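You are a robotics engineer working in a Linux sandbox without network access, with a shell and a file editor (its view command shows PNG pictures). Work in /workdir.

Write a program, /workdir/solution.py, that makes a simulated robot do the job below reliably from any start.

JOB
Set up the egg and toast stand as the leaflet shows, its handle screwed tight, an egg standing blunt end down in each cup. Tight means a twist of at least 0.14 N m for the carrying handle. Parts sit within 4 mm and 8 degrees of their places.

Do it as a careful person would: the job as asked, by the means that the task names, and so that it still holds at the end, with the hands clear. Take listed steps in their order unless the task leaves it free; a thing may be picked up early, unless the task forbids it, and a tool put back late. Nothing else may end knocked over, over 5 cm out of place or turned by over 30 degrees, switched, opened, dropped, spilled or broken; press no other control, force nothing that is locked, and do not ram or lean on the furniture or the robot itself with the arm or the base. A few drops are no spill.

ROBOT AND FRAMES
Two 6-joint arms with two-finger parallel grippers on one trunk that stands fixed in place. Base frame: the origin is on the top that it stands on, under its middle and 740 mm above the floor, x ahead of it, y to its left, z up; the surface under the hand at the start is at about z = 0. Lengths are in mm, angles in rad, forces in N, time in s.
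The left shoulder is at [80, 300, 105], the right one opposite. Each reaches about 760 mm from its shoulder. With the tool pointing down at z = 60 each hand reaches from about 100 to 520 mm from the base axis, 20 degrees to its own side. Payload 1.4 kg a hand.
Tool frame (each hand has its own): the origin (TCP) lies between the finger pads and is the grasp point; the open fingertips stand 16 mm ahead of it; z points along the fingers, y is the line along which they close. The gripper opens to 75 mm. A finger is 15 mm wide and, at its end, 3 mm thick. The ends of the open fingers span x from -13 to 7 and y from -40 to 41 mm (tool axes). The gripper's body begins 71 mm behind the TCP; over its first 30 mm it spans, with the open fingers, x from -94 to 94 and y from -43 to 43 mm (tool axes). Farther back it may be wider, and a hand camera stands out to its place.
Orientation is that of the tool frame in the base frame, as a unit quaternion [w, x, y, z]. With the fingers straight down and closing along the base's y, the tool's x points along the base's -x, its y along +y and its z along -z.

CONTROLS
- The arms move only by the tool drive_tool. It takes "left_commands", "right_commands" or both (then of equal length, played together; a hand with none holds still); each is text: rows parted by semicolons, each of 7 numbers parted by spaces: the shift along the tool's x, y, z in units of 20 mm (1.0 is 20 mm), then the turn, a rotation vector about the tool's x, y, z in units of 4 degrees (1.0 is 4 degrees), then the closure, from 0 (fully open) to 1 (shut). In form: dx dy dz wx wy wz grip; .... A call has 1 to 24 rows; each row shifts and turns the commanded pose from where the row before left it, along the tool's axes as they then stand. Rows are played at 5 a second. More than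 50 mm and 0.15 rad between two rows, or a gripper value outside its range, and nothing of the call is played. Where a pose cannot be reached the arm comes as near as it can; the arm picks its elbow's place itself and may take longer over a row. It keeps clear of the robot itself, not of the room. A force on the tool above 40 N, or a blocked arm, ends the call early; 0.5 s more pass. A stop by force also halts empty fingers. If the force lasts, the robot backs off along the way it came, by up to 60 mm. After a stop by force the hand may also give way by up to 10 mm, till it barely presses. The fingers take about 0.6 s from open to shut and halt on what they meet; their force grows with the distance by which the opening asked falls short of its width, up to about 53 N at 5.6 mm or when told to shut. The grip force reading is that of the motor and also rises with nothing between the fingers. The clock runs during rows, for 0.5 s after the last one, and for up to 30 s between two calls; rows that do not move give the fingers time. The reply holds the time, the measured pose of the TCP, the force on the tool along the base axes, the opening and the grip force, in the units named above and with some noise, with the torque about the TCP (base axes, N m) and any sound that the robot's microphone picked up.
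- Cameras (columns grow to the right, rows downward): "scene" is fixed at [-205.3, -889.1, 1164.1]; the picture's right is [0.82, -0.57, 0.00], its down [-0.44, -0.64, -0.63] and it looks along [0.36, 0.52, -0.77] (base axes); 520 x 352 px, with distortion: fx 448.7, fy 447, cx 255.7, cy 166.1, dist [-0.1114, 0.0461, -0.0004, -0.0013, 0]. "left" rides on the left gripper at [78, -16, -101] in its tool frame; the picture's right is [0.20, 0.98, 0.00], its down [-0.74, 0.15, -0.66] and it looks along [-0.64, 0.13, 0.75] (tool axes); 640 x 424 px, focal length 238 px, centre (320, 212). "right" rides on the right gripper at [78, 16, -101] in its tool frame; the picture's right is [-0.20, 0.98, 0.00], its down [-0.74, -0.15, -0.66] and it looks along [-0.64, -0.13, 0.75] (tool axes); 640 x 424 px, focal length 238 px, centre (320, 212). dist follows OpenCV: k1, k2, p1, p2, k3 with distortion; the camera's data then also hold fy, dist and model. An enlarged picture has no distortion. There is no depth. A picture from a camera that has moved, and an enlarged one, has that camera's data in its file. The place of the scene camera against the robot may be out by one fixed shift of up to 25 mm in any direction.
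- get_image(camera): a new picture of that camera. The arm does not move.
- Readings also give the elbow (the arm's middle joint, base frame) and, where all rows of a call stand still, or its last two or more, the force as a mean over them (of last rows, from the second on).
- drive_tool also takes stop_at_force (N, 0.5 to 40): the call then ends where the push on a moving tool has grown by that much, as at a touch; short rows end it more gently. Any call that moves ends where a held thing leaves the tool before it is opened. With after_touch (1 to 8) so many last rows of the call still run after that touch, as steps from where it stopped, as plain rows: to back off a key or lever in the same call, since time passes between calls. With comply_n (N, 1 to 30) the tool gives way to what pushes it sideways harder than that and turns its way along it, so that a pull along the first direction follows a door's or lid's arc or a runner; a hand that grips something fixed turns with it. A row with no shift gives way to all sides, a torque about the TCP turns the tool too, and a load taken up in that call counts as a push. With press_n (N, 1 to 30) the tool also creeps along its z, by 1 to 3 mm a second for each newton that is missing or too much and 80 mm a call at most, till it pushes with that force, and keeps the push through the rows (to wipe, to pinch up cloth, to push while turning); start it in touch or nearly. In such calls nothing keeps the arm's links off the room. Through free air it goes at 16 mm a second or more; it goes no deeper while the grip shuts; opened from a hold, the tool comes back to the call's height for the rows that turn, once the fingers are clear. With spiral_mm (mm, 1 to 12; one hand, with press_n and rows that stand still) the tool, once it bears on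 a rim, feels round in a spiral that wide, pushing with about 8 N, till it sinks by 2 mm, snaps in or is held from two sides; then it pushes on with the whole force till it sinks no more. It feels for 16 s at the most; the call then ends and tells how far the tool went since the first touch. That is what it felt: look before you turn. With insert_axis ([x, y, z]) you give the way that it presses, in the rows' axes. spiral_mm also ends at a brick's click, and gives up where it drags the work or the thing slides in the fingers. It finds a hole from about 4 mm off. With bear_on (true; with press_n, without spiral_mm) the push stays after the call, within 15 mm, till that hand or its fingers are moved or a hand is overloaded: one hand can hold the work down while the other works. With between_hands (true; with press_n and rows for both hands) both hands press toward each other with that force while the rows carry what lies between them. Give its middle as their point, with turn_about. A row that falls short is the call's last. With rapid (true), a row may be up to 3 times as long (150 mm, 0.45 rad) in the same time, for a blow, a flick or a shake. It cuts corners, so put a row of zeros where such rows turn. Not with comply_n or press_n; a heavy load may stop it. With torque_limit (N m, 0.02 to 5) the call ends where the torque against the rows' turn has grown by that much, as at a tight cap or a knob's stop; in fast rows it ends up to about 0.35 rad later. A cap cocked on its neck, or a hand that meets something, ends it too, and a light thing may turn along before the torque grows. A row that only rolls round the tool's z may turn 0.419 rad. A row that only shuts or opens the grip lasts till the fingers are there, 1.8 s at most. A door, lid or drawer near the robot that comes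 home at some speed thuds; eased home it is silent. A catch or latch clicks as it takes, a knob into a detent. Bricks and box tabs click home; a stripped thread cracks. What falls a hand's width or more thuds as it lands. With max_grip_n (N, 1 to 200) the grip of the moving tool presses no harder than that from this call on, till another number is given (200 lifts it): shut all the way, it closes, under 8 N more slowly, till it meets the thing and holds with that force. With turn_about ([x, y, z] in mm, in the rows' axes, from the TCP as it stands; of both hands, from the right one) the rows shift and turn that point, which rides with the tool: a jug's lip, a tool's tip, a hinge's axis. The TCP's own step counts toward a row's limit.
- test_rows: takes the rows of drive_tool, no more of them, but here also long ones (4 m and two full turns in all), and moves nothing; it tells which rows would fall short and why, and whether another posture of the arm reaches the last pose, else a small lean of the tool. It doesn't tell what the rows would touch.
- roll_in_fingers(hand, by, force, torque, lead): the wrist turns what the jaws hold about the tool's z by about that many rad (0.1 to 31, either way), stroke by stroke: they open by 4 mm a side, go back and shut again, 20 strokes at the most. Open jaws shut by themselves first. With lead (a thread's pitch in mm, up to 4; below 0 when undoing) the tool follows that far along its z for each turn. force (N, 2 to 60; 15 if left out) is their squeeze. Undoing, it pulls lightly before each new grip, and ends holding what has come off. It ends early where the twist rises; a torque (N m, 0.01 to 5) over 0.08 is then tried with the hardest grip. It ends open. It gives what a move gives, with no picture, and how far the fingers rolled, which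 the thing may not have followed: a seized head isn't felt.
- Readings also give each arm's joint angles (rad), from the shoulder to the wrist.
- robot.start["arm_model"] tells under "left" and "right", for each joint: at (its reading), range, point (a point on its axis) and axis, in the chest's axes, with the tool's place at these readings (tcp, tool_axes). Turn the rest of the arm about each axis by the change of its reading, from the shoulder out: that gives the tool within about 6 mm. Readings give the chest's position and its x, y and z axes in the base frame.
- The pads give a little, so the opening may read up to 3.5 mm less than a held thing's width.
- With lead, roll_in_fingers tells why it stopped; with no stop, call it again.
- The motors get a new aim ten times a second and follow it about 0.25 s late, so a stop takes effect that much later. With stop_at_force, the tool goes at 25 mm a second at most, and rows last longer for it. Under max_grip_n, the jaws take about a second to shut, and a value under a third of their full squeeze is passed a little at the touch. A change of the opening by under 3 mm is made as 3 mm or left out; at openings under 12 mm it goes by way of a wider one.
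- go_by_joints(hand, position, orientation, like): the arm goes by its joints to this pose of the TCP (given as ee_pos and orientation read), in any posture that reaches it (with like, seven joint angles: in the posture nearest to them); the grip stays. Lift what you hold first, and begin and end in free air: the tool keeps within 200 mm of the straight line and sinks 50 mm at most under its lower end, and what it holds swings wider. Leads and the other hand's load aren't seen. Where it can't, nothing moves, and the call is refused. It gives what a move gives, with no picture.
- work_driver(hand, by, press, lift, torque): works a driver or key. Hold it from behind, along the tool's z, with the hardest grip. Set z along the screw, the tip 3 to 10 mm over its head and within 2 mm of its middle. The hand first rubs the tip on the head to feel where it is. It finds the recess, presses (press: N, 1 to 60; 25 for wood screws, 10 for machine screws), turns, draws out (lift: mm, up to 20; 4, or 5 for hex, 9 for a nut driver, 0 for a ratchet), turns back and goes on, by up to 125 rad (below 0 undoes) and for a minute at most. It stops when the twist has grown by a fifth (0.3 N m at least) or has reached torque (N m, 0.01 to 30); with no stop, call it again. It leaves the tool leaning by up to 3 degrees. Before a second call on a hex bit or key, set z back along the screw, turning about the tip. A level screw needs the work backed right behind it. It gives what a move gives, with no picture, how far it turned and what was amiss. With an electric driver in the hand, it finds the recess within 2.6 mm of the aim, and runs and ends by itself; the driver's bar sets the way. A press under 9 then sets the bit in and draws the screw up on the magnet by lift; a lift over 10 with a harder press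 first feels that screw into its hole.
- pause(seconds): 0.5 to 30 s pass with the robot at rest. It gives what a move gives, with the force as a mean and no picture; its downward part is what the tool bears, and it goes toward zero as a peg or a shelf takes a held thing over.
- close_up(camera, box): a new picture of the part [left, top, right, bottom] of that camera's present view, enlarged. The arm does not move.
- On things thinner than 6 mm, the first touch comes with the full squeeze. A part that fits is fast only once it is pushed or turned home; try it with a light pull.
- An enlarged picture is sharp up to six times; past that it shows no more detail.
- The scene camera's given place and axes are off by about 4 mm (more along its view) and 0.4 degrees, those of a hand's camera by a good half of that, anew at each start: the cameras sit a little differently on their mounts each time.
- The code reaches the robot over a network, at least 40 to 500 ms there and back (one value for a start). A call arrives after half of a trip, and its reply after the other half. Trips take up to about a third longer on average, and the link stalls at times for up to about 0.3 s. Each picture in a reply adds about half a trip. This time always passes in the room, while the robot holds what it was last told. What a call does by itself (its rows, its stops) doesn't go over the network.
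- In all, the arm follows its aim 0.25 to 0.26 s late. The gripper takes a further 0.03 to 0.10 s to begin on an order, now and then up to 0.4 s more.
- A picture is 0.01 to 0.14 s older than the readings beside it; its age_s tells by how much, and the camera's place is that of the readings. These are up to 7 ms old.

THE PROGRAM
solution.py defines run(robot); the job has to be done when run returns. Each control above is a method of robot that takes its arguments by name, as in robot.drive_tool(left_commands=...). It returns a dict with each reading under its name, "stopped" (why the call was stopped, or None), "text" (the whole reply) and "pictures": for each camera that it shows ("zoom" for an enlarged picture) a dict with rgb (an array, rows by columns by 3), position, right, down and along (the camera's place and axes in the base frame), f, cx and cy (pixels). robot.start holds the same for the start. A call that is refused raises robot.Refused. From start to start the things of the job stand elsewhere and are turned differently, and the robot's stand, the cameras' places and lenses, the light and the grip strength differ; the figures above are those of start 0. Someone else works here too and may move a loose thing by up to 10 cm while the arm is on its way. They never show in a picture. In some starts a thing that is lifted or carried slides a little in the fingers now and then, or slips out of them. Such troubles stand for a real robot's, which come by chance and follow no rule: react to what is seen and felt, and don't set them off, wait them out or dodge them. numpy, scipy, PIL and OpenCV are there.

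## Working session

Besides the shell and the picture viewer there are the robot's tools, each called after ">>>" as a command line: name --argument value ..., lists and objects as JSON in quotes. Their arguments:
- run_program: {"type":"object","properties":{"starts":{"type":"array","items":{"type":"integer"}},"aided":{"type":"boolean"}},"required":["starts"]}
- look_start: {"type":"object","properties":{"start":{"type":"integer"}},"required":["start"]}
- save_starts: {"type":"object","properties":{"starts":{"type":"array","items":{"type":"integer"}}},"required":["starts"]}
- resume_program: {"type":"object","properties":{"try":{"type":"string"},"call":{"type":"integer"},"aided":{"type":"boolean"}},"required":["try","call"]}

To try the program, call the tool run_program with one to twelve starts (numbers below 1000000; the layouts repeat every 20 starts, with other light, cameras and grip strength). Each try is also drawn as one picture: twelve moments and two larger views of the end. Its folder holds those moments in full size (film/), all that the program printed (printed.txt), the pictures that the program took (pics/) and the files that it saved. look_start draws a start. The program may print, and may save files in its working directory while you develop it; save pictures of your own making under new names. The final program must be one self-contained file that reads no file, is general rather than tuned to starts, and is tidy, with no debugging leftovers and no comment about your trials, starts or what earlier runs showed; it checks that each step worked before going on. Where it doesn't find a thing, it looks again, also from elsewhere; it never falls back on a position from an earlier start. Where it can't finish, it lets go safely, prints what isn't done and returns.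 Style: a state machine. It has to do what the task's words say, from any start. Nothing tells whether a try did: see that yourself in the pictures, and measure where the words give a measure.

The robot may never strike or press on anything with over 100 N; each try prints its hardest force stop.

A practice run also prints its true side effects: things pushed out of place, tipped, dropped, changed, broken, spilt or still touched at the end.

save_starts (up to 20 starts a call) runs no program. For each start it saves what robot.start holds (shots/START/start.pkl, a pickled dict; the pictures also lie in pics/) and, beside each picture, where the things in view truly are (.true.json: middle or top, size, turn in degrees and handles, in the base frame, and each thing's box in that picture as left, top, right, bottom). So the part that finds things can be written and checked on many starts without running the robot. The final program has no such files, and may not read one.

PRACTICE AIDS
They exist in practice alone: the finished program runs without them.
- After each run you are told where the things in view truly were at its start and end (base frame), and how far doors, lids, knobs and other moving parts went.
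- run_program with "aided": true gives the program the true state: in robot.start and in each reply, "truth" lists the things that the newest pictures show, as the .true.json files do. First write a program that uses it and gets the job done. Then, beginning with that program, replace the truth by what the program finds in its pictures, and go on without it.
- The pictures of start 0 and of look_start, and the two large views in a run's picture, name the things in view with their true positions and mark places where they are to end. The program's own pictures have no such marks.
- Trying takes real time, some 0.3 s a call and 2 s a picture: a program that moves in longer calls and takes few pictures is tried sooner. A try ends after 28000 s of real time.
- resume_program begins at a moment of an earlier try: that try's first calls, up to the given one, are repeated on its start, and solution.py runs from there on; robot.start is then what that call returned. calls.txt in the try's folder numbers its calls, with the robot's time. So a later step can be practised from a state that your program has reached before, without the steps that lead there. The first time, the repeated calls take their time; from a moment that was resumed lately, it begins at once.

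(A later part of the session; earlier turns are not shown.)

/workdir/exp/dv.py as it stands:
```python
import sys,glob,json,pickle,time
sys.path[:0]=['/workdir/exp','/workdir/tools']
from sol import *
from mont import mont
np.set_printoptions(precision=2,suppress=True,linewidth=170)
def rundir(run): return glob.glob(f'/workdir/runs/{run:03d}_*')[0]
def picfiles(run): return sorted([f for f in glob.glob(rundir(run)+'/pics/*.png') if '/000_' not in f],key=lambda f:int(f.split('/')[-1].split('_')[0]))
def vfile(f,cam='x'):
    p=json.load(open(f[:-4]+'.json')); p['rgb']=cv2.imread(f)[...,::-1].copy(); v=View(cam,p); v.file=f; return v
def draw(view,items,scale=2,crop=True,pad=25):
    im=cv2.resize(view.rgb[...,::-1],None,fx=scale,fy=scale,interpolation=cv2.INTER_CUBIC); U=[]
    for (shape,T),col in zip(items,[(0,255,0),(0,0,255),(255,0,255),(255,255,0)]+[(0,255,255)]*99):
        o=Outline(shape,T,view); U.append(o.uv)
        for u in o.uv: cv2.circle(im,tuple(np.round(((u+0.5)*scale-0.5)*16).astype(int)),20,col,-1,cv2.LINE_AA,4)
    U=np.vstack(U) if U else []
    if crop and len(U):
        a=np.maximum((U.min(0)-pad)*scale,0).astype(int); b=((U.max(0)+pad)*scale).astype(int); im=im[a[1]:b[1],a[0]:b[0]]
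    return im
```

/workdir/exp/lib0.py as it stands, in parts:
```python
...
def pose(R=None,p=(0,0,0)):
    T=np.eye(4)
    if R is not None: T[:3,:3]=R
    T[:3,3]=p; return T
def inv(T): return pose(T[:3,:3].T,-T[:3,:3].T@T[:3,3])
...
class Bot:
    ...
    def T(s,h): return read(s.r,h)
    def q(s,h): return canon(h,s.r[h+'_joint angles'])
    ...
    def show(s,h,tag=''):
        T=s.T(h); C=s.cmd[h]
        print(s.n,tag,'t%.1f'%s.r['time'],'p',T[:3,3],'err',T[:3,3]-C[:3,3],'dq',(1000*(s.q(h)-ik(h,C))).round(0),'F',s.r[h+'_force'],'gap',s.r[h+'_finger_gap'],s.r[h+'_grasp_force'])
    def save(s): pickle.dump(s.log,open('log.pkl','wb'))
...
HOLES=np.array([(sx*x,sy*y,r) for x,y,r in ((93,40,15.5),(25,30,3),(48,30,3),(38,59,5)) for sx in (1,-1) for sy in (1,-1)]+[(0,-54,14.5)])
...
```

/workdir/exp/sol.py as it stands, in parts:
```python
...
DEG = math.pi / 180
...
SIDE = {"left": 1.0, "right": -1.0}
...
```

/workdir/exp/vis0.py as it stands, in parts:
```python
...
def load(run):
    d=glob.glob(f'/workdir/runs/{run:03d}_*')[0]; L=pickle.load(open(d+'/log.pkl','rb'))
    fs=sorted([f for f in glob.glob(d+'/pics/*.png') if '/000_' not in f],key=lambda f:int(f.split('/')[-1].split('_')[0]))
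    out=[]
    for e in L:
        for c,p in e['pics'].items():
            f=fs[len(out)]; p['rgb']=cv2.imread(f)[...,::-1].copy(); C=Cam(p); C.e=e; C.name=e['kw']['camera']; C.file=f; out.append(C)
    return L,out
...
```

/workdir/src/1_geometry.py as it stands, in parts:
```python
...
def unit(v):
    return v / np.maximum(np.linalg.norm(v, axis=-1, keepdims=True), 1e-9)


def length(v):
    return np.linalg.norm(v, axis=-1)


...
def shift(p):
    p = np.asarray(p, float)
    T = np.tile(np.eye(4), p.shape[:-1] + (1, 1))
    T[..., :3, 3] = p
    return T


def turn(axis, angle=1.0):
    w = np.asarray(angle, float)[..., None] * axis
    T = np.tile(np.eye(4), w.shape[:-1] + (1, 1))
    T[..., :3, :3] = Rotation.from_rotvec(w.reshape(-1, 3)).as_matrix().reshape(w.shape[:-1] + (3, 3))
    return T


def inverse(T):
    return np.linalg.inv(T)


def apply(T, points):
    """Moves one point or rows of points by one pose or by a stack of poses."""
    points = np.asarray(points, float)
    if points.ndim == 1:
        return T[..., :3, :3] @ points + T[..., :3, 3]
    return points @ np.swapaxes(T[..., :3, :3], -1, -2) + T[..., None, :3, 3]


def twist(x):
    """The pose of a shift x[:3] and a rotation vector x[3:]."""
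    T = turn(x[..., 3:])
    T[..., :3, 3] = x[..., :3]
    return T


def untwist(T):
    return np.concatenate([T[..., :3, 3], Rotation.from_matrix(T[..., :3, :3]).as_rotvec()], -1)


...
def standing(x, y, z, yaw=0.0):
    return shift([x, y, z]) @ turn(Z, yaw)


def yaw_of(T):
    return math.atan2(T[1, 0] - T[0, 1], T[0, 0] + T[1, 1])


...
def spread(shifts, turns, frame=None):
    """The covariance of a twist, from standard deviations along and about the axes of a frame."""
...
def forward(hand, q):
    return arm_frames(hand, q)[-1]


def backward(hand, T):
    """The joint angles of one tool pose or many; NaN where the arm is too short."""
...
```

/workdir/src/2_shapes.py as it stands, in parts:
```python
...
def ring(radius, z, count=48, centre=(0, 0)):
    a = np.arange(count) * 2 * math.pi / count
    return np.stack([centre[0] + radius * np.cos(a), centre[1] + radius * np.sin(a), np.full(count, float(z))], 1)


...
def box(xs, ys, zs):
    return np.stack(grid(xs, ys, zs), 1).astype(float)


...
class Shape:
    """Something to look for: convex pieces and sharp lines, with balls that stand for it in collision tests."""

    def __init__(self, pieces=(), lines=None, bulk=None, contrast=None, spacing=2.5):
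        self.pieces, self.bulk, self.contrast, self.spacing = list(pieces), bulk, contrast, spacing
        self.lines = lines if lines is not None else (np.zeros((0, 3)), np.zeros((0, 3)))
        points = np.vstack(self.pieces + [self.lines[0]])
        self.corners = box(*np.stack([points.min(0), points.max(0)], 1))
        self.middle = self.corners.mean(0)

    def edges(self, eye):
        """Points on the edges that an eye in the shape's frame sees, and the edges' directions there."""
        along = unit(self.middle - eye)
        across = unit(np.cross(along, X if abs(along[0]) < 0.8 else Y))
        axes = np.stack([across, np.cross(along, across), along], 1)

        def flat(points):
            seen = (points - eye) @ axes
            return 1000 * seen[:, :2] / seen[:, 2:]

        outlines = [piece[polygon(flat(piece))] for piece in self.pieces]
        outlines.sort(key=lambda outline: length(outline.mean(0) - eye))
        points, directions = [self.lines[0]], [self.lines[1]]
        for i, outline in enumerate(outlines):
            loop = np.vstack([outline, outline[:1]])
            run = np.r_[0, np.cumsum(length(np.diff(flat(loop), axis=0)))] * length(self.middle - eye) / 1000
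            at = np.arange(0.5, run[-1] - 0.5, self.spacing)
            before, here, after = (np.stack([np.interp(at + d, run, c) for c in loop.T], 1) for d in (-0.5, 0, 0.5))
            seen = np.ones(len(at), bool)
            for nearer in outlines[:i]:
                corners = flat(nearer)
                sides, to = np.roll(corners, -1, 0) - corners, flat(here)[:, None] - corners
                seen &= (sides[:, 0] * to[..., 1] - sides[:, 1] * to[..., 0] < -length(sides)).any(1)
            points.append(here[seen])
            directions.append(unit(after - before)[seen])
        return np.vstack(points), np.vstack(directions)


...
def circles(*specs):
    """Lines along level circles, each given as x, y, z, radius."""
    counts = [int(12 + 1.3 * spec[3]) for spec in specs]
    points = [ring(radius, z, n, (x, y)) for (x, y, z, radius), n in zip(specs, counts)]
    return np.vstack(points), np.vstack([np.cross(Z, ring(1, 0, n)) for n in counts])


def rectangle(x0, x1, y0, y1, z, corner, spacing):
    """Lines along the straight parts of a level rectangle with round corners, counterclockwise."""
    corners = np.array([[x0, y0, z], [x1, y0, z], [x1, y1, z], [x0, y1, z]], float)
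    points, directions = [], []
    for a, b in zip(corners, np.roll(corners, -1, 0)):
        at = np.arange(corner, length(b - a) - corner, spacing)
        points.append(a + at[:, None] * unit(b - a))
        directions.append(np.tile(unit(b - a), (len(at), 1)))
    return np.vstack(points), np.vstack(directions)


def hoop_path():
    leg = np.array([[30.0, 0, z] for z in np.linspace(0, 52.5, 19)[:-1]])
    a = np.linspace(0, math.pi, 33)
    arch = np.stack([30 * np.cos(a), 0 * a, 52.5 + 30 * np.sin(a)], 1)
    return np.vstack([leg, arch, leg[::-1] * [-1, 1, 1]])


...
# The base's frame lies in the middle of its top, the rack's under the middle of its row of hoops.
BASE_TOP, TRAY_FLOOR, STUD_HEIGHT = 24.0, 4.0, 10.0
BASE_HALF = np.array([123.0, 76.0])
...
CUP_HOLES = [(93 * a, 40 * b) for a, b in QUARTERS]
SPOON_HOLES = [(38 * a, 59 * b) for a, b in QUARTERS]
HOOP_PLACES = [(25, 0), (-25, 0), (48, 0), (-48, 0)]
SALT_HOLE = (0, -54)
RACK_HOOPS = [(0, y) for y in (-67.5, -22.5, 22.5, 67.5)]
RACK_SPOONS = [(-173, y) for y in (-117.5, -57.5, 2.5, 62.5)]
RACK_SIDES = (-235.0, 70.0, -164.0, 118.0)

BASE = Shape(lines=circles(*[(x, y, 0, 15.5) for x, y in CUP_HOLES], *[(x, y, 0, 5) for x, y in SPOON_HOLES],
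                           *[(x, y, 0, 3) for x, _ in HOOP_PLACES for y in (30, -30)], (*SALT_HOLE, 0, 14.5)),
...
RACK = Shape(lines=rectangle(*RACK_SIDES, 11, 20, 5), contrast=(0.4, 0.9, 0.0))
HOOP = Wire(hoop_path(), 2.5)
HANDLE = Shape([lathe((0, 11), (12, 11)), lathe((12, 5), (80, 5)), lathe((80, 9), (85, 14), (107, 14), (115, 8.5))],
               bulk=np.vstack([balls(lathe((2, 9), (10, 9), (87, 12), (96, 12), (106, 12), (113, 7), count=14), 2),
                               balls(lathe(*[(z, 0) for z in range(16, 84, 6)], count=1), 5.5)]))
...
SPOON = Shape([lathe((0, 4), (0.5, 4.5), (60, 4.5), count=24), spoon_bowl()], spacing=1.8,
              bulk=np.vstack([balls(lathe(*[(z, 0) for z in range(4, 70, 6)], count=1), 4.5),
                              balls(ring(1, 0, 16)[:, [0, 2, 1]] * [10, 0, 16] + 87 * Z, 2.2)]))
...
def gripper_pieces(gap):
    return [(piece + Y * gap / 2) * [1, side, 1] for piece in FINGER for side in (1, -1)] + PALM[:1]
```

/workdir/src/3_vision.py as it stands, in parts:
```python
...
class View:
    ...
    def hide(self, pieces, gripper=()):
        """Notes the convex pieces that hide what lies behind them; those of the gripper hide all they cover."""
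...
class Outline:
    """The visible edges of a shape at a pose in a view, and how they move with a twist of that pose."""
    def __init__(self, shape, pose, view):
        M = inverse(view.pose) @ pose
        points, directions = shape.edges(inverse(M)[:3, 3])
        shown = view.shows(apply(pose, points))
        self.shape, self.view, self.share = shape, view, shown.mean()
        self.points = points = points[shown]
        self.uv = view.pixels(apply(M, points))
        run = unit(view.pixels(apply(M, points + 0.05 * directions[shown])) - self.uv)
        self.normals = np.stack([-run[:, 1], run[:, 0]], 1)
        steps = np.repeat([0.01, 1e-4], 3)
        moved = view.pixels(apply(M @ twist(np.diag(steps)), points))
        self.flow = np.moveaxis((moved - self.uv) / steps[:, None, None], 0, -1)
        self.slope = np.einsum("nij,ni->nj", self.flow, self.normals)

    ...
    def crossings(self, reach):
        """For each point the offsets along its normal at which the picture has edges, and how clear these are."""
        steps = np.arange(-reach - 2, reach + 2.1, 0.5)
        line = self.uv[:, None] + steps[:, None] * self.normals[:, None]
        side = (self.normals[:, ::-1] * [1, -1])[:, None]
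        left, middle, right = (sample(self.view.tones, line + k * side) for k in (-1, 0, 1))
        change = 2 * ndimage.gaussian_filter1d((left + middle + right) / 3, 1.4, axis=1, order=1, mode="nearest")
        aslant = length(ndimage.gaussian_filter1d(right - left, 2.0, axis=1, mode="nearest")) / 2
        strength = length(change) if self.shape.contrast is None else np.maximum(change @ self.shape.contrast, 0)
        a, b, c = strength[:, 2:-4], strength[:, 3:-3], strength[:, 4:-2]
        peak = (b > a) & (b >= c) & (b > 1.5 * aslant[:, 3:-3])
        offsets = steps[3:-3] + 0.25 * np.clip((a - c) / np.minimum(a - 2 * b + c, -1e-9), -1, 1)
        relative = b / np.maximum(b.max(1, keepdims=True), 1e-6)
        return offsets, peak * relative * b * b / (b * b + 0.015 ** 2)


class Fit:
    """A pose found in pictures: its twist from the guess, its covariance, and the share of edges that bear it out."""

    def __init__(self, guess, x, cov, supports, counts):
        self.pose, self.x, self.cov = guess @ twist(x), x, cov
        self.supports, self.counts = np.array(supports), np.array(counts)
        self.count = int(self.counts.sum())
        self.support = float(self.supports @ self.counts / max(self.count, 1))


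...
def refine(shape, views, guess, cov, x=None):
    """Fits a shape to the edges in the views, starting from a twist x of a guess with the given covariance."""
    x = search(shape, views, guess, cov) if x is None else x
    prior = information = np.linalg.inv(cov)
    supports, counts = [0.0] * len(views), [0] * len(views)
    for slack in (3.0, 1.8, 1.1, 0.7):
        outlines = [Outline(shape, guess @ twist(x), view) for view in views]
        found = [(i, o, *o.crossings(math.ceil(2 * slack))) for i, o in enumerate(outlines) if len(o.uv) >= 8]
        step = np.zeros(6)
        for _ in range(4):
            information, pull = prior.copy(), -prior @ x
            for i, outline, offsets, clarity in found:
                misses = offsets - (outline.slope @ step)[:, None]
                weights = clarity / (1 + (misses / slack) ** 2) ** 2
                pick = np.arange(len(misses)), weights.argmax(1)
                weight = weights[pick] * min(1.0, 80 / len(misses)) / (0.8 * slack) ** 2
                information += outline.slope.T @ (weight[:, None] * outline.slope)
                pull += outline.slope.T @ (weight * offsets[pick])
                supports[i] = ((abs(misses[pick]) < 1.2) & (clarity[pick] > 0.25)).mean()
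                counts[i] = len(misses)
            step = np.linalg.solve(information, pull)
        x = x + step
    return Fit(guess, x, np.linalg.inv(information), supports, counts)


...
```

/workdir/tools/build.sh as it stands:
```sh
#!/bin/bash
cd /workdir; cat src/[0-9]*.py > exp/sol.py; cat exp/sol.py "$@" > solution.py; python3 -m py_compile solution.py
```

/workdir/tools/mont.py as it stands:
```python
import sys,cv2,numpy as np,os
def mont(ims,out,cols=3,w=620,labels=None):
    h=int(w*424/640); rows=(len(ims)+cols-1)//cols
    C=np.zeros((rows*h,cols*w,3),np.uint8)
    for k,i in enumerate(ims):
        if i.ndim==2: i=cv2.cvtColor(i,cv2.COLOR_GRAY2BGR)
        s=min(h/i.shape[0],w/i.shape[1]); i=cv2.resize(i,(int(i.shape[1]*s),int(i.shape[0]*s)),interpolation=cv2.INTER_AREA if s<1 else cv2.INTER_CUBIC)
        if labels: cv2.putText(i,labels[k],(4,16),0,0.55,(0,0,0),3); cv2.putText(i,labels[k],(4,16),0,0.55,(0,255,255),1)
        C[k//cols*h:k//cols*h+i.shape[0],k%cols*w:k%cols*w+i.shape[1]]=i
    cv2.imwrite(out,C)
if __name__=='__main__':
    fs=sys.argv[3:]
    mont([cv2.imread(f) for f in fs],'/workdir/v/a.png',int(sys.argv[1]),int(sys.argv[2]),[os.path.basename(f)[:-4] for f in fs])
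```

```bash
cd /workdir && cat > src/4_calibration.py <<'E'
# ---------------------------------------------------------------- calibration

REST = np.array([0.0, 0.45, 1.3, 1.39, 0.0, 0.0])
ARM_ERRORS = [0.012, 0.02, 0.02, 0.05, 0.035, 0.035] + [3.0] * 3
ARM_PLAY = np.array([0.003, 0.002, 0.002, 0.003, 0.002, 0.002] + [0.7] * 3)
PLAY_RANGE = np.array([0.012, 0.3, 0.3, 0.3, 0.02, 0.02])
MOUNT_ERRORS = [2.5] * 3 + [0.005] * 3
UNKNOWNS = {"left": [*ARM_ERRORS, *ARM_PLAY, *MOUNT_ERRORS], "right": [*ARM_ERRORS, *ARM_PLAY, *MOUNT_ERRORS],
            "scene": [12.0] * 3 + [0.007] * 3, "base": [1.0] * 3, "rack": [1.0] * 3}
LEVELS = {"base": BASE_TOP, "rack": 0.0}


class Calibration:
    """A Kalman filter for the errors of arms and cameras and for the places of two landmarks, base and rack.

    An arm has lasting errors and passing play, both in its joints and its position, and an error in its camera's mount.
    """

    def __init__(self):
        ends = np.cumsum([len(spreads) for spreads in UNKNOWNS.values()])
        self.slots = {name: np.arange(end - len(UNKNOWNS[name]), end) for name, end in zip(UNKNOWNS, ends)}
        self.state = np.zeros(ends[-1])
        self.cov = np.diag(np.concatenate(list(UNKNOWNS.values())) ** 2)

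    def values(self, name, state=None):
        return (self.state if state is None else state)[..., self.slots[name]]

    def arm_errors(self, hand, state=None):
        x = self.values(hand, state)
        at_rest = (forward(hand, REST + x[..., :6]) - forward(hand, REST))[..., :3, 3]
        return x[..., :6] + x[..., 9:15], x[..., 6:9] + x[..., 15:18] - at_rest

    def tool(self, hand, q, state=None):
        """Where the tool truly is when the joints read q."""
        offsets, position = self.arm_errors(hand, state)
        return shift(position) @ forward(hand, q + offsets)

    def joints(self, hand, T):
        """What the joints read when the tool truly is at T."""
        offsets, position = self.arm_errors(hand)
        return backward(hand, shift(-position) @ T) - offsets

    def camera(self, view, state=None):
        x = self.values(view.camera, state)
        if view.camera == "scene":
            return view.reported @ twist(x)
        mount = inverse(forward(view.camera, view.q)) @ view.reported
        return self.tool(view.camera, view.q, state) @ mount @ twist(x[..., 18:])

    def landmark(self, name, state=None):
        x = self.values(name, state)
        return shift(x * [1, 1, 0] + LEVELS[name] * Z) @ turn(Z, x[..., 2])

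    def put(self, name, pose):
        """Begins anew with a landmark, at a pose that is only roughly known."""
        slots = self.slots[name]
        self.state[slots] = pose[0, 3], pose[1, 3], yaw_of(pose)
        self.cov[slots, :] = self.cov[:, slots] = 0
        self.loosen(name, 60, 0.1)

    def loosen(self, name, distance, angle):
        slots = self.slots[name]
        self.cov[slots, slots] += np.array([distance, distance, angle]) ** 2

    def moved(self, hand, travel):
        """Forgets as much of an arm's play as its joints' travel may have changed."""
        slots, keep = self.slots[hand][9:18], np.ones(len(self.state))
        keep[slots] = np.exp(-np.r_[travel / PLAY_RANGE, [travel.max() / 0.3] * 3])
        self.state *= keep
        self.cov *= np.outer(keep, keep)
        self.cov[slots, slots] += (1 - keep[slots] ** 2) * ARM_PLAY ** 2

    def sighting(self, view, name, state):
        """A landmark's pose in a camera's frame, and its twist for a change of each unknown."""
        states = np.vstack([state, state + 1e-5 * np.eye(len(state))])
        seen = inverse(self.camera(view, states)) @ self.landmark(name, states)
        return seen[0], untwist(inverse(seen[0]) @ seen[1:]).T / 1e-5

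    def doubt(self, view, name):
        """The covariance of a landmark's pose as a view should show it."""
        H = self.sighting(view, name, self.state)[1]
        return H @ self.cov @ H.T + spread(0.1, 0.0005)

    def learn(self, view, name, fit):
        """Takes in the fit of a landmark in one view."""
        measured, state = inverse(view.pose) @ fit.pose, self.state
        for _ in range(3):
            expected, H = self.sighting(view, name, state)
            doubt = H @ self.cov @ H.T + fit.shape.roughness
            gain = self.cov @ H.T @ np.linalg.solve(np.eye(6) + fit.information @ doubt, fit.information)
            state = self.state + gain @ (untwist(inverse(expected) @ measured) + H @ (state - self.state))
        cov = self.cov - gain @ H @ self.cov
        self.state, self.cov = state, (cov + cov.T) / 2
        view.pose = self.camera(view)


E
rm -f v/a.png; ls runs/006*/pics/*.png; P=runs/006_start4/pics; python3 tools/mont.py 3 640 $(ls $P/*.png | grep -v 000_ | tail -6)
```

```text
runs/006_start4/pics/000_left.png
runs/006_start4/pics/000_right.png
runs/006_start4/pics/000_scene.png
runs/006_start4/pics/006_zoom.png
runs/006_start4/pics/007_zoom.png
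runs/006_start4/pics/008_right.png
runs/006_start4/pics/012_zoom.png
runs/006_start4/pics/013_zoom.png
runs/006_start4/pics/014_right.png
runs/006_start4/pics/018_zoom.png
runs/006_start4/pics/019_zoom.png
runs/006_start4/pics/020_right.png
runs/006_start4/pics/024_zoom.png
runs/006_start4/pics/025_zoom.png
runs/006_start4/pics/026_right.png
runs/006_start4/pics/030_zoom.png
runs/006_start4/pics/031_zoom.png
runs/006_start4/pics/032_zoom.png
runs/006_start4/pics/033_zoom.png
runs/006_start4/pics/034_zoom.png
runs/006_start4/pics/035_zoom.png
runs/006_start4/pics/036_zoom.png
runs/006_start4/pics/039_left.png
runs/006_start4/pics/041_left.png
runs/006_start4/pics/044_left.png
runs/006_start4/pics/046_left.png
runs/006_start4/pics/048_left.png
runs/006_start4/pics/051_left.png
runs/006_start4/pics/053_left.png
runs/006_start4/pics/057_left.png
runs/006_start4/pics/059_left.png
```

View /workdir/v/a.png

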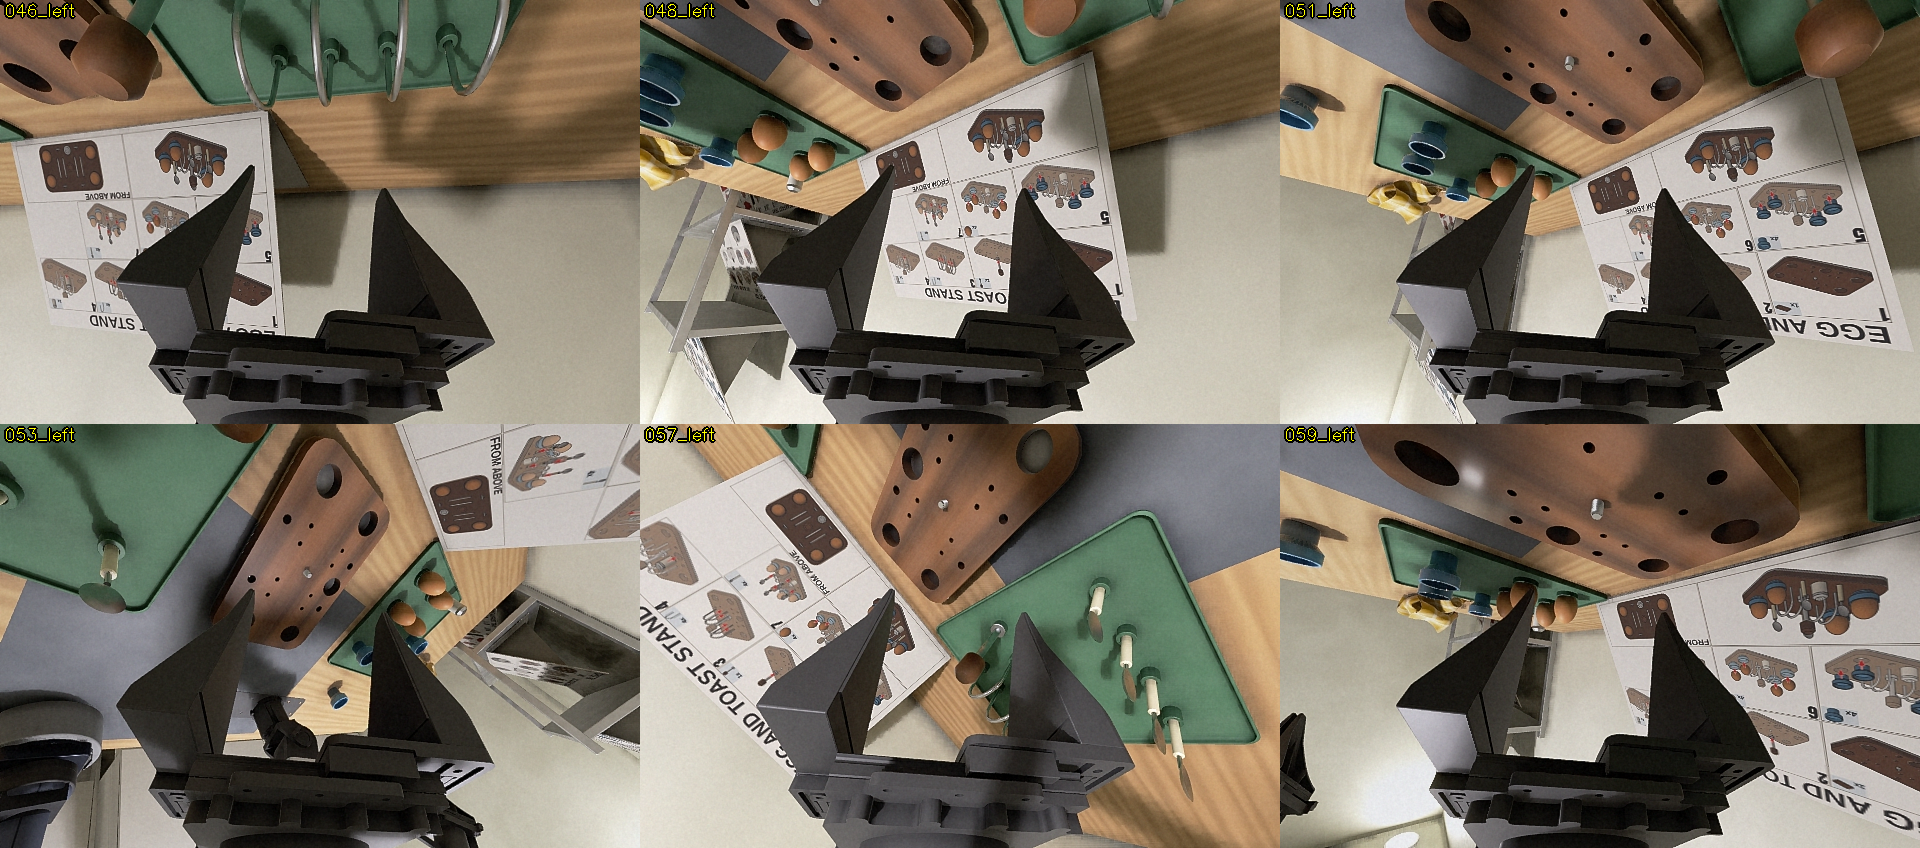

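```bash
cd /workdir && python3 - <<'E'
import re
p='src/2_shapes.py'; s=open(p).read()
s=s.replace('''    """Something to look for: convex pieces and sharp lines, with balls that stand for it in collision tests."""

    def __init__(self, pieces=(), lines=None, bulk=None, contrast=None, spacing=2.5):
        self.pieces, self.bulk, self.contrast, self.spacing = list(pieces), bulk, contrast, spacing
        self.lines = lines if lines is not None else (np.zeros((0, 3)), np.zeros((0, 3)))
        points = np.vstack(self.pieces + [self.lines[0]])
        self.corners = box(*np.stack([points.min(0), points.max(0)], 1))
        self.middle = self.corners.mean(0)

    def edges(self, eye):
        """Points on the edges that an eye in the shape's frame sees, and the edges' directions there."""''','''    """Something to look for: convex pieces and sharp lines, with balls that stand for it in collision tests.

    The contrasts tell how the tones change outward over a line and over a piece's outline; zero means anyhow.
    """

    def __init__(self, pieces, lines=None, bulk=None, contrasts=((0, 0, 0), (0, 0, 0)), spacing=2.5, roughness=0.1):
        self.pieces, self.bulk, self.contrasts, self.spacing = pieces, bulk, np.array(contrasts, float), spacing
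        self.lines = lines if lines is not None else (np.zeros((0, 3)), np.zeros((0, 3)))
        self.roughness = spread(roughness, roughness / 150)
        points = np.vstack(self.pieces)
        self.corners = box(*np.stack([points.min(0), points.max(0)], 1))
        self.middle = self.corners.mean(0)

    def edges(self, eye):
        """Points on the edges that an eye in the shape's frame sees, lines first, and the edges' directions there."""''')
s=s.replace("directions.append(unit(after - before)[seen])","directions.append(unit(before - after)[seen])")
a=s.index('def rectangle('); b=s.index('def hoop_path')
s=s[:a]+'''def slab(x0, x1, y0, y1, z0, z1, corner):
    centres = box((x0 + corner, x1 - corner), (y0 + corner, y1 - corner), (z0, z1))
    return np.vstack([ring(corner, z, 16, (x, y)) for x, y, z in centres])


'''+s[b:]
a=s.index('BASE = Shape('); b=s.index('HOOP = Wire')
s=s[:a]+'''HOLES = ([(x, y, 0, 15.5) for x, y in CUP_HOLES] + [(x, y, 0, 5) for x, y in SPOON_HOLES]
         + [(x, y, 0, 3) for x, _ in HOOP_PLACES for y in (30, -30)] + [(*SALT_HOLE, 0, 14.5)])


def base_shape(holes):
    return Shape([slab(-123, 123, -76, 76, -BASE_TOP, 0, 25)], circles(*holes) if holes else None,
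                 contrasts=((0.9, 0.4, 0), (0, 0, 0)), spacing=10)


BASE = base_shape(HOLES)
RACK = Shape([slab(*RACK_SIDES, 0, 10, 12)], contrasts=((0, 0, 0), (0.3, 0.9, 0)), spacing=6, roughness=1.0)
'''+s[b:]
open(p,'w').write(s)
p='src/3_vision.py'; s=open(p).read()
s=s.replace('''        self.shape, self.view, self.share = shape, view, shown.mean()
''','''        self.view, self.share = view, shown.mean()
        self.contrasts = shape.contrasts[(np.flatnonzero(shown) >= len(shape.lines[0])).astype(int), None]
''')
s=s.replace("strength = length(change) if self.shape.contrast is None else np.maximum(change @ self.shape.contrast, 0)",
"strength = np.where(self.contrasts.any(-1), np.maximum((change * self.contrasts).sum(-1), 0), length(change))")
s=s.replace('''    def __init__(self, guess, x, cov, supports, counts):
        self.pose, self.x, self.cov = guess @ twist(x), x, cov
''','''    def __init__(self, shape, guess, x, prior, information, supports, counts):
        self.shape, self.pose, self.x = shape, guess @ twist(x), x
        self.cov, self.information = np.linalg.inv(information), information - prior
''')
s=s.replace("return Fit(guess, x, np.linalg.inv(information), supports, counts)","return Fit(shape, guess, x, prior, information, supports, counts)")
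open(p,'w').write(s)
E
tools/build.sh; cat >> exp/dv.py <<'E'
def read(r,h):
    w,x,y,z=r[h+'_orientation']; T=shift(r[h+'_ee_pos']); T[:3,:3]=Rotation.from_quat([x,y,z,w]).as_matrix(); return T
def oldviews(run):
    L=pickle.load(open(rundir(run)+'/log.pkl','rb')); out=[]
    for l,f in zip([l for l in L if l['pics']],picfiles(run)):
        h=l['kw']['camera']; v=vfile(f,h); v.state=l['state']; v.n=int(f.split('/')[-1][:3])
        if h!='scene': v.q=backward(h,read(l['state'],h))
        out.append(v)
    return out
E
cat > /tmp/t2.py <<'E'
import sys; sys.path.insert(0,'/workdir/exp')
from dv import *
C=Calibration(); C.put('base',standing(338+8,-147-10,24,4*DEG)); C.cov[np.ix_(C.slots['base'],C.slots['base'])]=np.diag([12,12,.02])**2
ims=[]
VS=[v for v in oldviews(3) if v.camera=='right' and 'zoom' not in v.file]+[v for v in oldviews(6) if v.camera=='left' and v.n>50]+[v for v in oldviews(6) if v.camera=='left' and v.n==48]+[v for v in oldviews(8) if v.n in (103,104,130,18,101,128)]
for v in VS:
    h=v.camera; C.moved(h,np.ones(6)); v.pose=C.camera(v); T=C.tool(h,v.q)
    v.hide([],[apply(T,p) for p in gripper_pieces(v.state[h+'_finger_gap'])])
    t=time.time(); F=refine(BASE,[v],C.landmark('base'),C.doubt(v,'base'))
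    print(h,v.n,F.x[:3],(1000*F.x[3:]).round(0),'%.2f'%F.support,F.count,'%.2fs'%(time.time()-t))
    if v.camera=='left' or len(ims)<2: ims.append(draw(v,[(BASE,F.pose)]))
    if F.support>.5: C.learn(v,'base',F)
for h in SIDE:
    x=C.values(h); s=np.sqrt(np.diag(C.cov))[C.slots[h]]
    print(h,1000*x[:6],x[6:9],x[18:21],1000*x[21:]); print('  +-',1000*s[:6],s[6:9],s[18:21],1000*s[21:])
print(C.values('base')); pickle.dump((C.state,C.cov),open('/workdir/exp/cal4n.pkl','wb'))
mont(ims,'/workdir/v/a.png',3,640)
E
rm -f v/a.png; python3 /tmp/t2.py
```

```text
right 74 [-14.02   4.45  -5.14] [-7. 57.  7.] 0.90 357 0.18s
right 78 [0.03 9.47 3.17] [11. -5.  8.] 0.92 375 0.17s
right 81 [ 0.66 -0.99  0.5 ] [-1. -0. -2.] 0.94 382 0.12s
right 83 [1.47 0.84 1.88] [ 5. -7.  4.] 0.98 410 0.13s
right 86 [ 1.12 -0.12 -0.05] [ 1.  0. -1.] 0.99 360 0.12s
right 89 [-0.61 -0.14  0.01] [-1. -0.  2.] 0.95 401 0.13s
right 92 [ 0.65 -0.09 -0.11] [ 1.  1. -2.] 0.96 344 0.13s
right 94 [ 0.6  -1.03 -0.58] [-0.  1. -2.] 0.92 363 0.12s
right 96 [0.11 0.66 0.33] [ 0. -1.  4.] 0.98 365 0.13s
right 99 [-1.14  1.1  -0.1 ] [1. 1. 3.] 0.94 399 0.15s
right 101 [0.96 0.71 0.51] [ 2. -2. -0.] 0.98 406 0.16s
right 104 [-0.26  0.26  0.05] [-1. -0.  3.] 0.95 415 0.16s
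right 106 [-0.04  0.19 -0.05] [ 1.  1. -1.] 0.97 378 0.16s
right 109 [ 0.3  -0.71 -0.13] [ 0.  1. -3.] 0.93 383 0.12s
right 111 [-0.35  0.55 -0.01] [-0.  0.  2.] 0.92 394 0.14s
right 114 [0.23 1.06 0.61] [ 1. -1.  2.] 0.97 366 0.12s
right 116 [-0.89 -0.06 -0.58] [ 1.  4. -2.] 0.97 359 0.12s
right 118 [0.13 0.75 0.21] [ 1. -0.  1.] 0.97 330 0.12s
right 121 [-0.67  0.05  0.96] [-1.  0.  4.] 0.98 384 0.12s
right 123 [-0.05  0.52 -0.09] [ 0. -0.  2.] 0.98 399 0.12s
right 125 [-0.17 -0.56 -0.2 ] [ 0.  1. -2.] 0.93 411 0.12s
right 128 [ 0.62 -2.05 -0.08] [-1. -0. -4.] 0.97 394 0.13s
right 130 [0.38 0.51 0.3 ] [ 1. -2.  1.] 0.97 412 0.15s
right 132 [-0.04  0.52  0.04] [-0. -1.  2.] 0.98 415 0.18s
left 51 [ -5.34 -17.32  12.38] [-64.  12.  22.] 0.98 325 0.27s
left 53 [-1.75 -0.56 -0.57] [ 3.  1. -1.] 0.96 381 0.18s
left 57 [ 1.75  1.23 -1.71] [2. 1. 3.] 0.97 356 0.19s
left 59 [-2.45 -1.12  0.54] [-3.  0. -2.] 0.99 328 0.19s
left 48 [-0.96  1.58 -1.4 ] [ 4.  2. -1.] 0.99 196 0.18s
right 18 [-0.62  0.46  0.21] [-0.  1.  3.] 0.83 217 0.19s
right 101 [ 0.81 -1.05  0.34] [ 1. -0. -4.] 0.90 213 0.20s
left 103 [ 1.28 -0.39  0.23] [-1. -0.  3.] 0.99 172 0.22s
left 104 [ 1.05 -0.09  0.43] [-1. -0.  3.] 0.99 135 0.29s
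right 128 [ 0.53 -1.27  0.14] [ 1.  0. -4.] 0.87 210 0.22s
left 130 [ 0.89 -0.4   0.41] [-1. -0.  2.] 1.00 132 0.22s
left [ -2.78   3.6    6.18  36.72 -21.69  39.81] [-0.67  0.75 -1.08] [-0.26 -0.85 -1.7 ] [ 1.26 -0.07  1.41]
  +- [ 6.25  5.65 10.34  9.74  4.2   6.38] [2.65 2.27 1.57] [0.95 1.37 1.38] [2.25 3.7  4.06]
right [ -7.74  -0.97  -5.72 -41.94  -3.26  -9.34] [ 1.01 -1.32 -1.21] [ 0.56 -1.5  -3.8 ] [2.81 1.37 0.18]
  +- [6.17 3.86 7.83 7.05 1.31 5.53] [2.62 2.25 0.86] [0.66 0.7  0.8 ] [1.07 3.25 3.71]
[ 340.59 -147.92    0.08]
```

View /workdir/v/a.png

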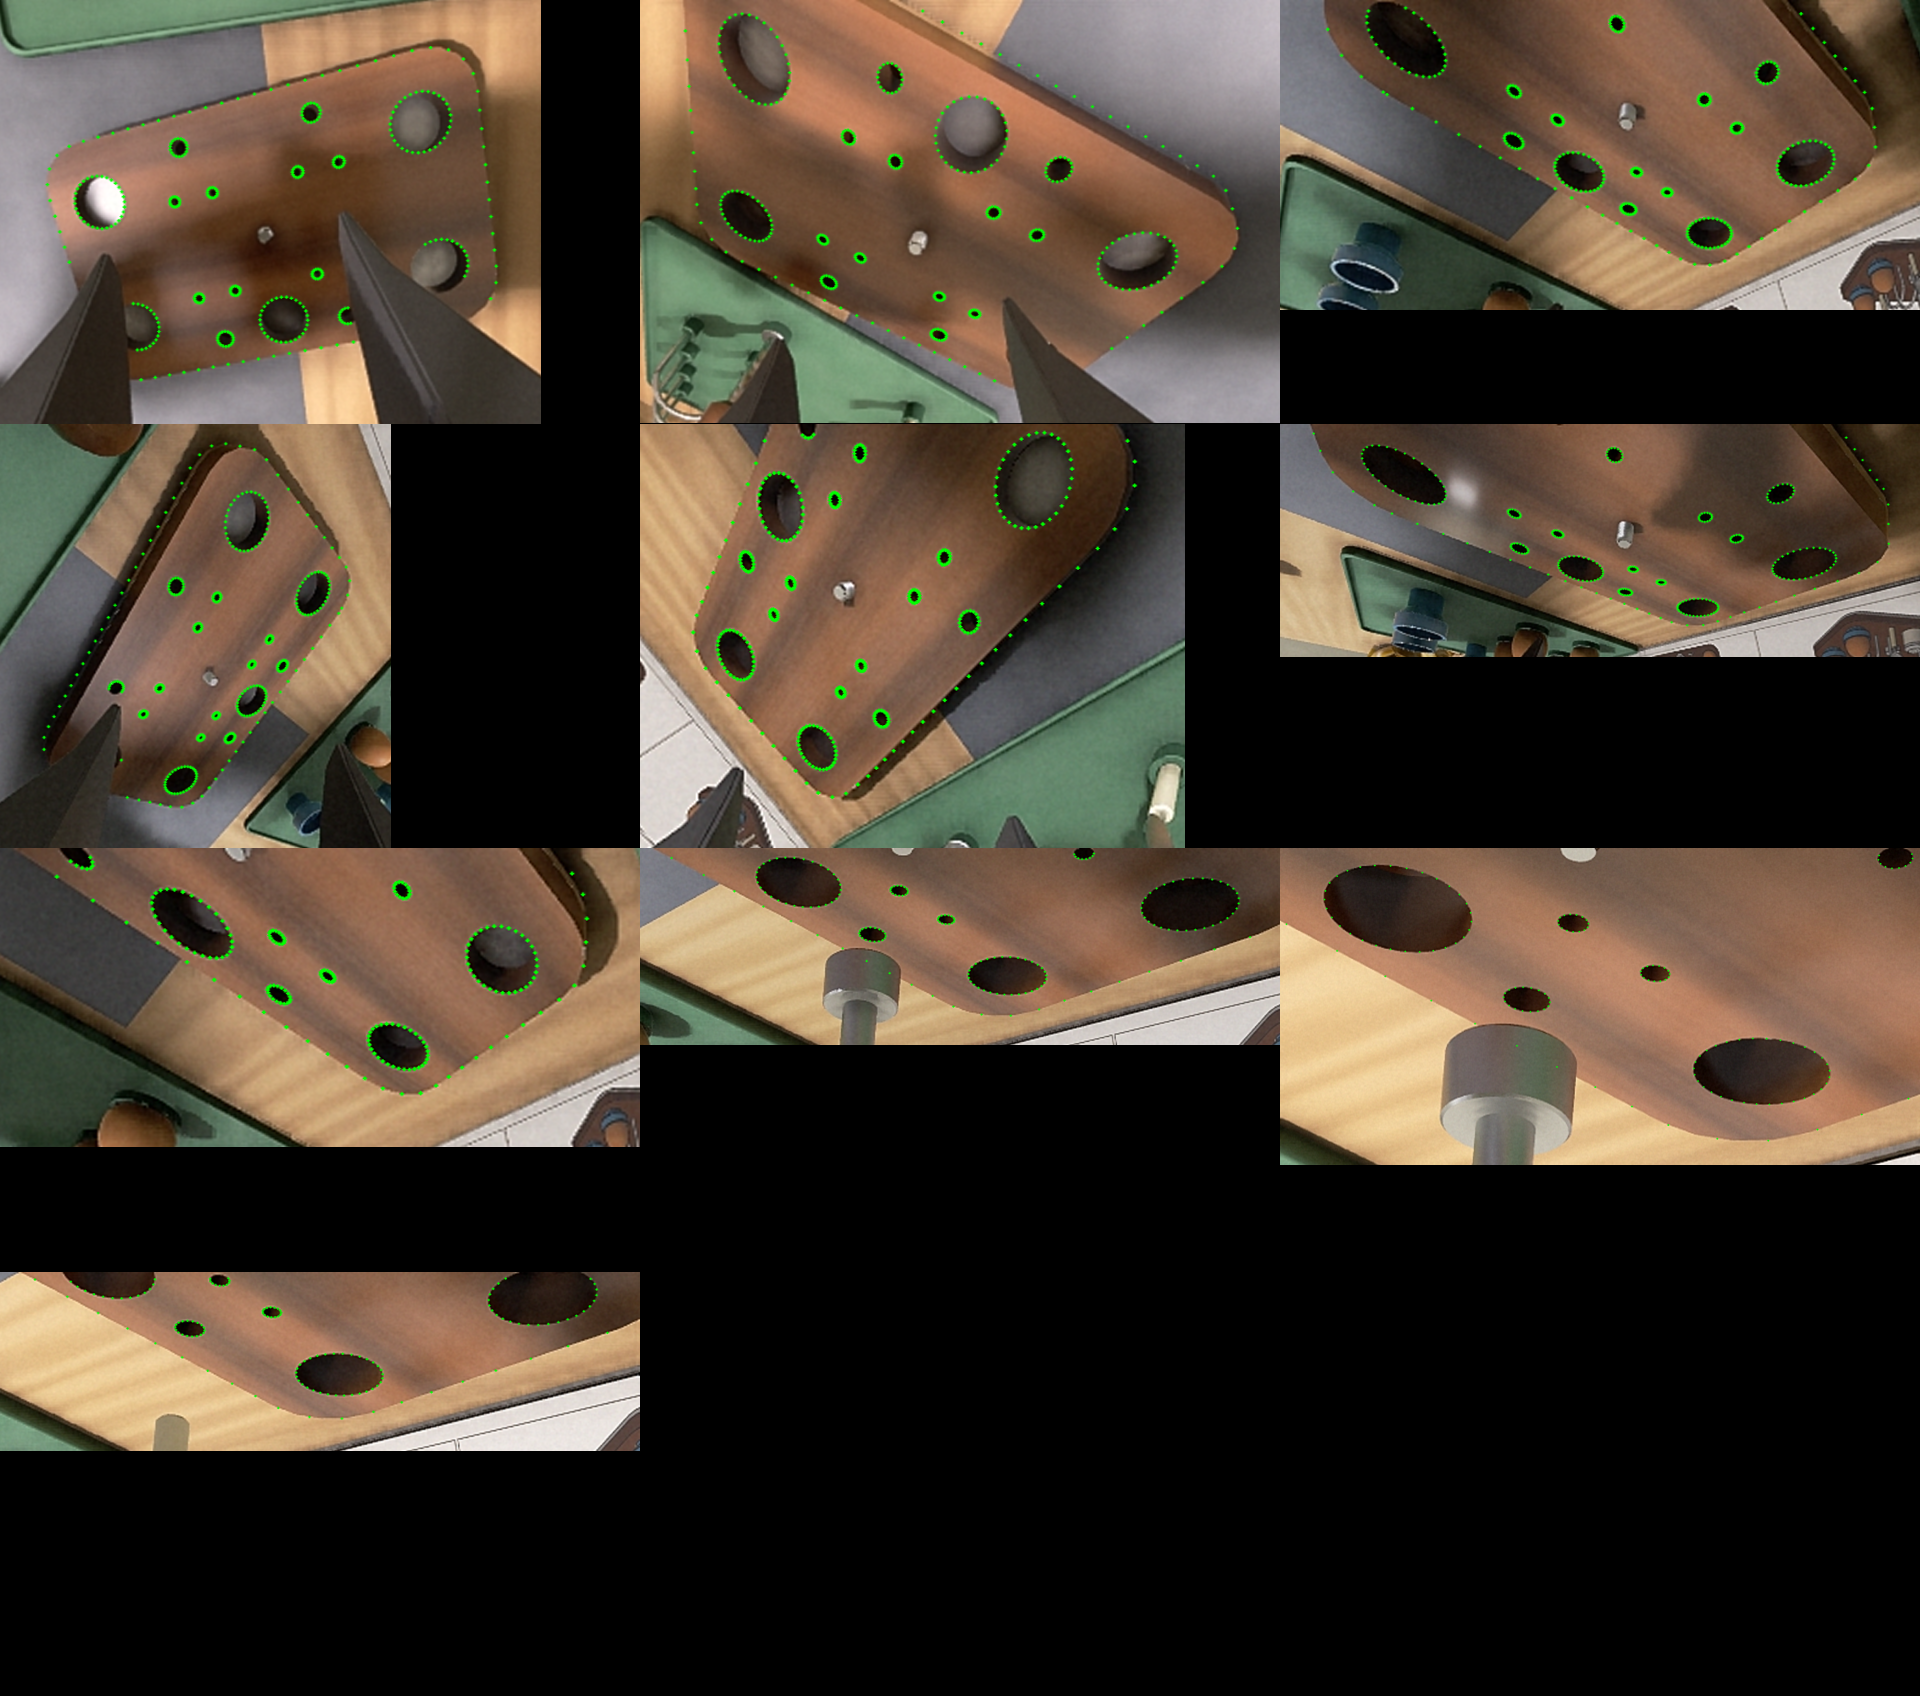

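```bash
cd /workdir && sed -i 's/slab(-123, 123, -76, 76, -BASE_TOP, 0, 25)/slab(-123, 123, -76, 76, -HOLE_DEPTH, 0, 25)/; s/^BASE_TOP, TRAY_FLOOR, STUD_HEIGHT = 24.0, 4.0, 10.0/BASE_TOP, HOLE_DEPTH, STUD_HEIGHT, TRAY_FLOOR = 24.0, 18.0, 10.0, 4.0/' src/2_shapes.py && tools/build.sh && sed -i 's/standing(338+8,-147-10,24,4\*DEG)/standing(338,-147,24,4.9*DEG)/; s/np.diag(\[12,12,.02\])/np.diag([.3,.3,.003])/' /tmp/t2.py && python3 /tmp/t2.py | tail -5 && cat > /tmp/t3.py <<'E'
import sys; sys.path.insert(0,'/workdir/exp')
from dv import *
C=Calibration(); C.state,C.cov=pickle.load(open('/workdir/exp/cal4n.pkl','rb'))
VS=[v for v in oldviews(3) if v.camera=='right' and 'zoom' not in v.file]+[v for v in oldviews(6) if v.camera=='left']+[v for v in oldviews(8) if v.n in (18,46,74,95)]
R=standing(436.75,132.5,0,-2.85*DEG); use=[]
for v in VS:
    h=v.camera; C.moved(h,np.ones(6)); v.pose=C.camera(v); T=C.tool(h,v.q)
    v.hide([apply(C.landmark('base'),BASE.pieces[0])][:0],[apply(T,p) for p in gripper_pieces(v.state[h+'_finger_gap'])])
    F=refine(BASE,[v],C.landmark('base'),C.doubt(v,'base'))
    if F.support>.5 and F.count>60: C.learn(v,'base',F)
    if Outline(RACK,R,v).share>.2: use.append(v)
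print(len(use),[v.n for v in use])
pickle.dump([(v.file,v.camera,v.pose,v.screen) for v in use],open('/tmp/rackviews.pkl','wb'))
for name,S,pl in (('spoon',SPOON,[standing(x,y,4,math.pi/2) for x,y in RACK_SPOONS]),('hoop',HOOP,[standing(x,y,4) for x,y in RACK_HOOPS]),('handle',HANDLE,[standing(-38.4,-118.7,4)])):
    for P in pl:
        F=refine(S,use,R@P,spread(2,.02)); print(name,(inverse(R)@F.pose)[:3,3],(1000*F.x[3:]).round(),'%.2f'%F.support,F.count)
p=np.array([*RACK_SIDES,10,12.])
from scipy.optimize import minimize
def cost(p,sl):
    S=Shape([slab(*p[:4],0,p[4],p[5])],contrasts=RACK.contrasts,spacing=6); c=0;n=0
    for v in use:
        o=Outline(S,R,v); off,cl=o.crossings(4); c+=(cl/(1+(off/sl)**2)).max(1).sum(); n+=len(off)
    return -c/n
for sl in (3,1):
    r=minimize(cost,p,args=(sl,),method='Nelder-Mead',options=dict(maxfev=250,initial_simplex=p+np.vstack([np.zeros(6),np.eye(6)*sl]))); p=r.x; print(p,r.fun)
S=Shape([slab(*p[:4],0,p[4],p[5])],contrasts=RACK.contrasts,spacing=6)
mont([draw(v,[(S,R)]+[(SPOON,R@standing(x,y,4,math.pi/2)) for x,y in RACK_SPOONS]) for v in use if v.n in (39,41,57,18)][:4],'/workdir/v/a.png',2,800)
E
rm -f v/a.png; python3 /tmp/t3.py
```

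```text
left [ -2.48   4.77   4.34  37.71 -22.18  37.52] [-3.12  1.52 -1.39] [-0.37 -0.73 -2.12] [0.78 0.41 1.95]
  +- [ 5.08  5.39 10.19  9.62  4.    6.11] [1.79 1.51 1.56] [0.94 1.36 1.35] [2.23 3.68 4.04]
right [ -4.72  -0.7   -5.58 -42.89  -3.71  -9.79] [-1.   -0.43 -1.27] [ 0.51 -1.46 -3.84] [3.26 1.47 0.42]
  +- [3.78 3.82 7.8  7.04 1.3  5.49] [0.7  0.8  0.85] [0.66 0.7  0.8 ] [1.07 3.25 3.71]
[ 338.04 -147.01    0.08]
33 [74, 78, 81, 83, 86, 89, 92, 94, 96, 99, 101, 104, 106, 109, 111, 114, 116, 118, 121, 123, 125, 130, 132, 39, 41, 44, 46, 53, 57, 18, 46, 74, 95]
spoon [-172.36 -120.14    3.31] [-21.  48.  -8.] 0.65 1400
spoon [-172.72  -60.25    3.86] [-16.  36.  13.] 0.63 1000
spoon [-172.75   -0.13    4.01] [-13.  45.   3.] 0.66 935
spoon [-172.34   60.91    4.92] [-16.   7.   9.] 0.66 826
hoop [ -0.65 -69.36   3.34] [-33.  16.   4.] 0.60 3060
hoop [ -0.14 -23.26   3.45] [-21.  14.  -8.] 0.61 2689
hoop [ 0.17 22.15  3.02] [-8.  6.  1.] 0.65 2074
hoop [-0.23 66.28  3.77] [-15.   9.   7.] 0.64 1709
handle [ -37.24 -118.65    3.85] [ 8. -5. 12.] 0.83 2469
[-230.29   75.55 -165.22  110.94   10.47   12.77] -0.8503809176741427
[-230.4    76.23 -165.26  112.28    9.68   11.1 ] -0.7257930344742806
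```

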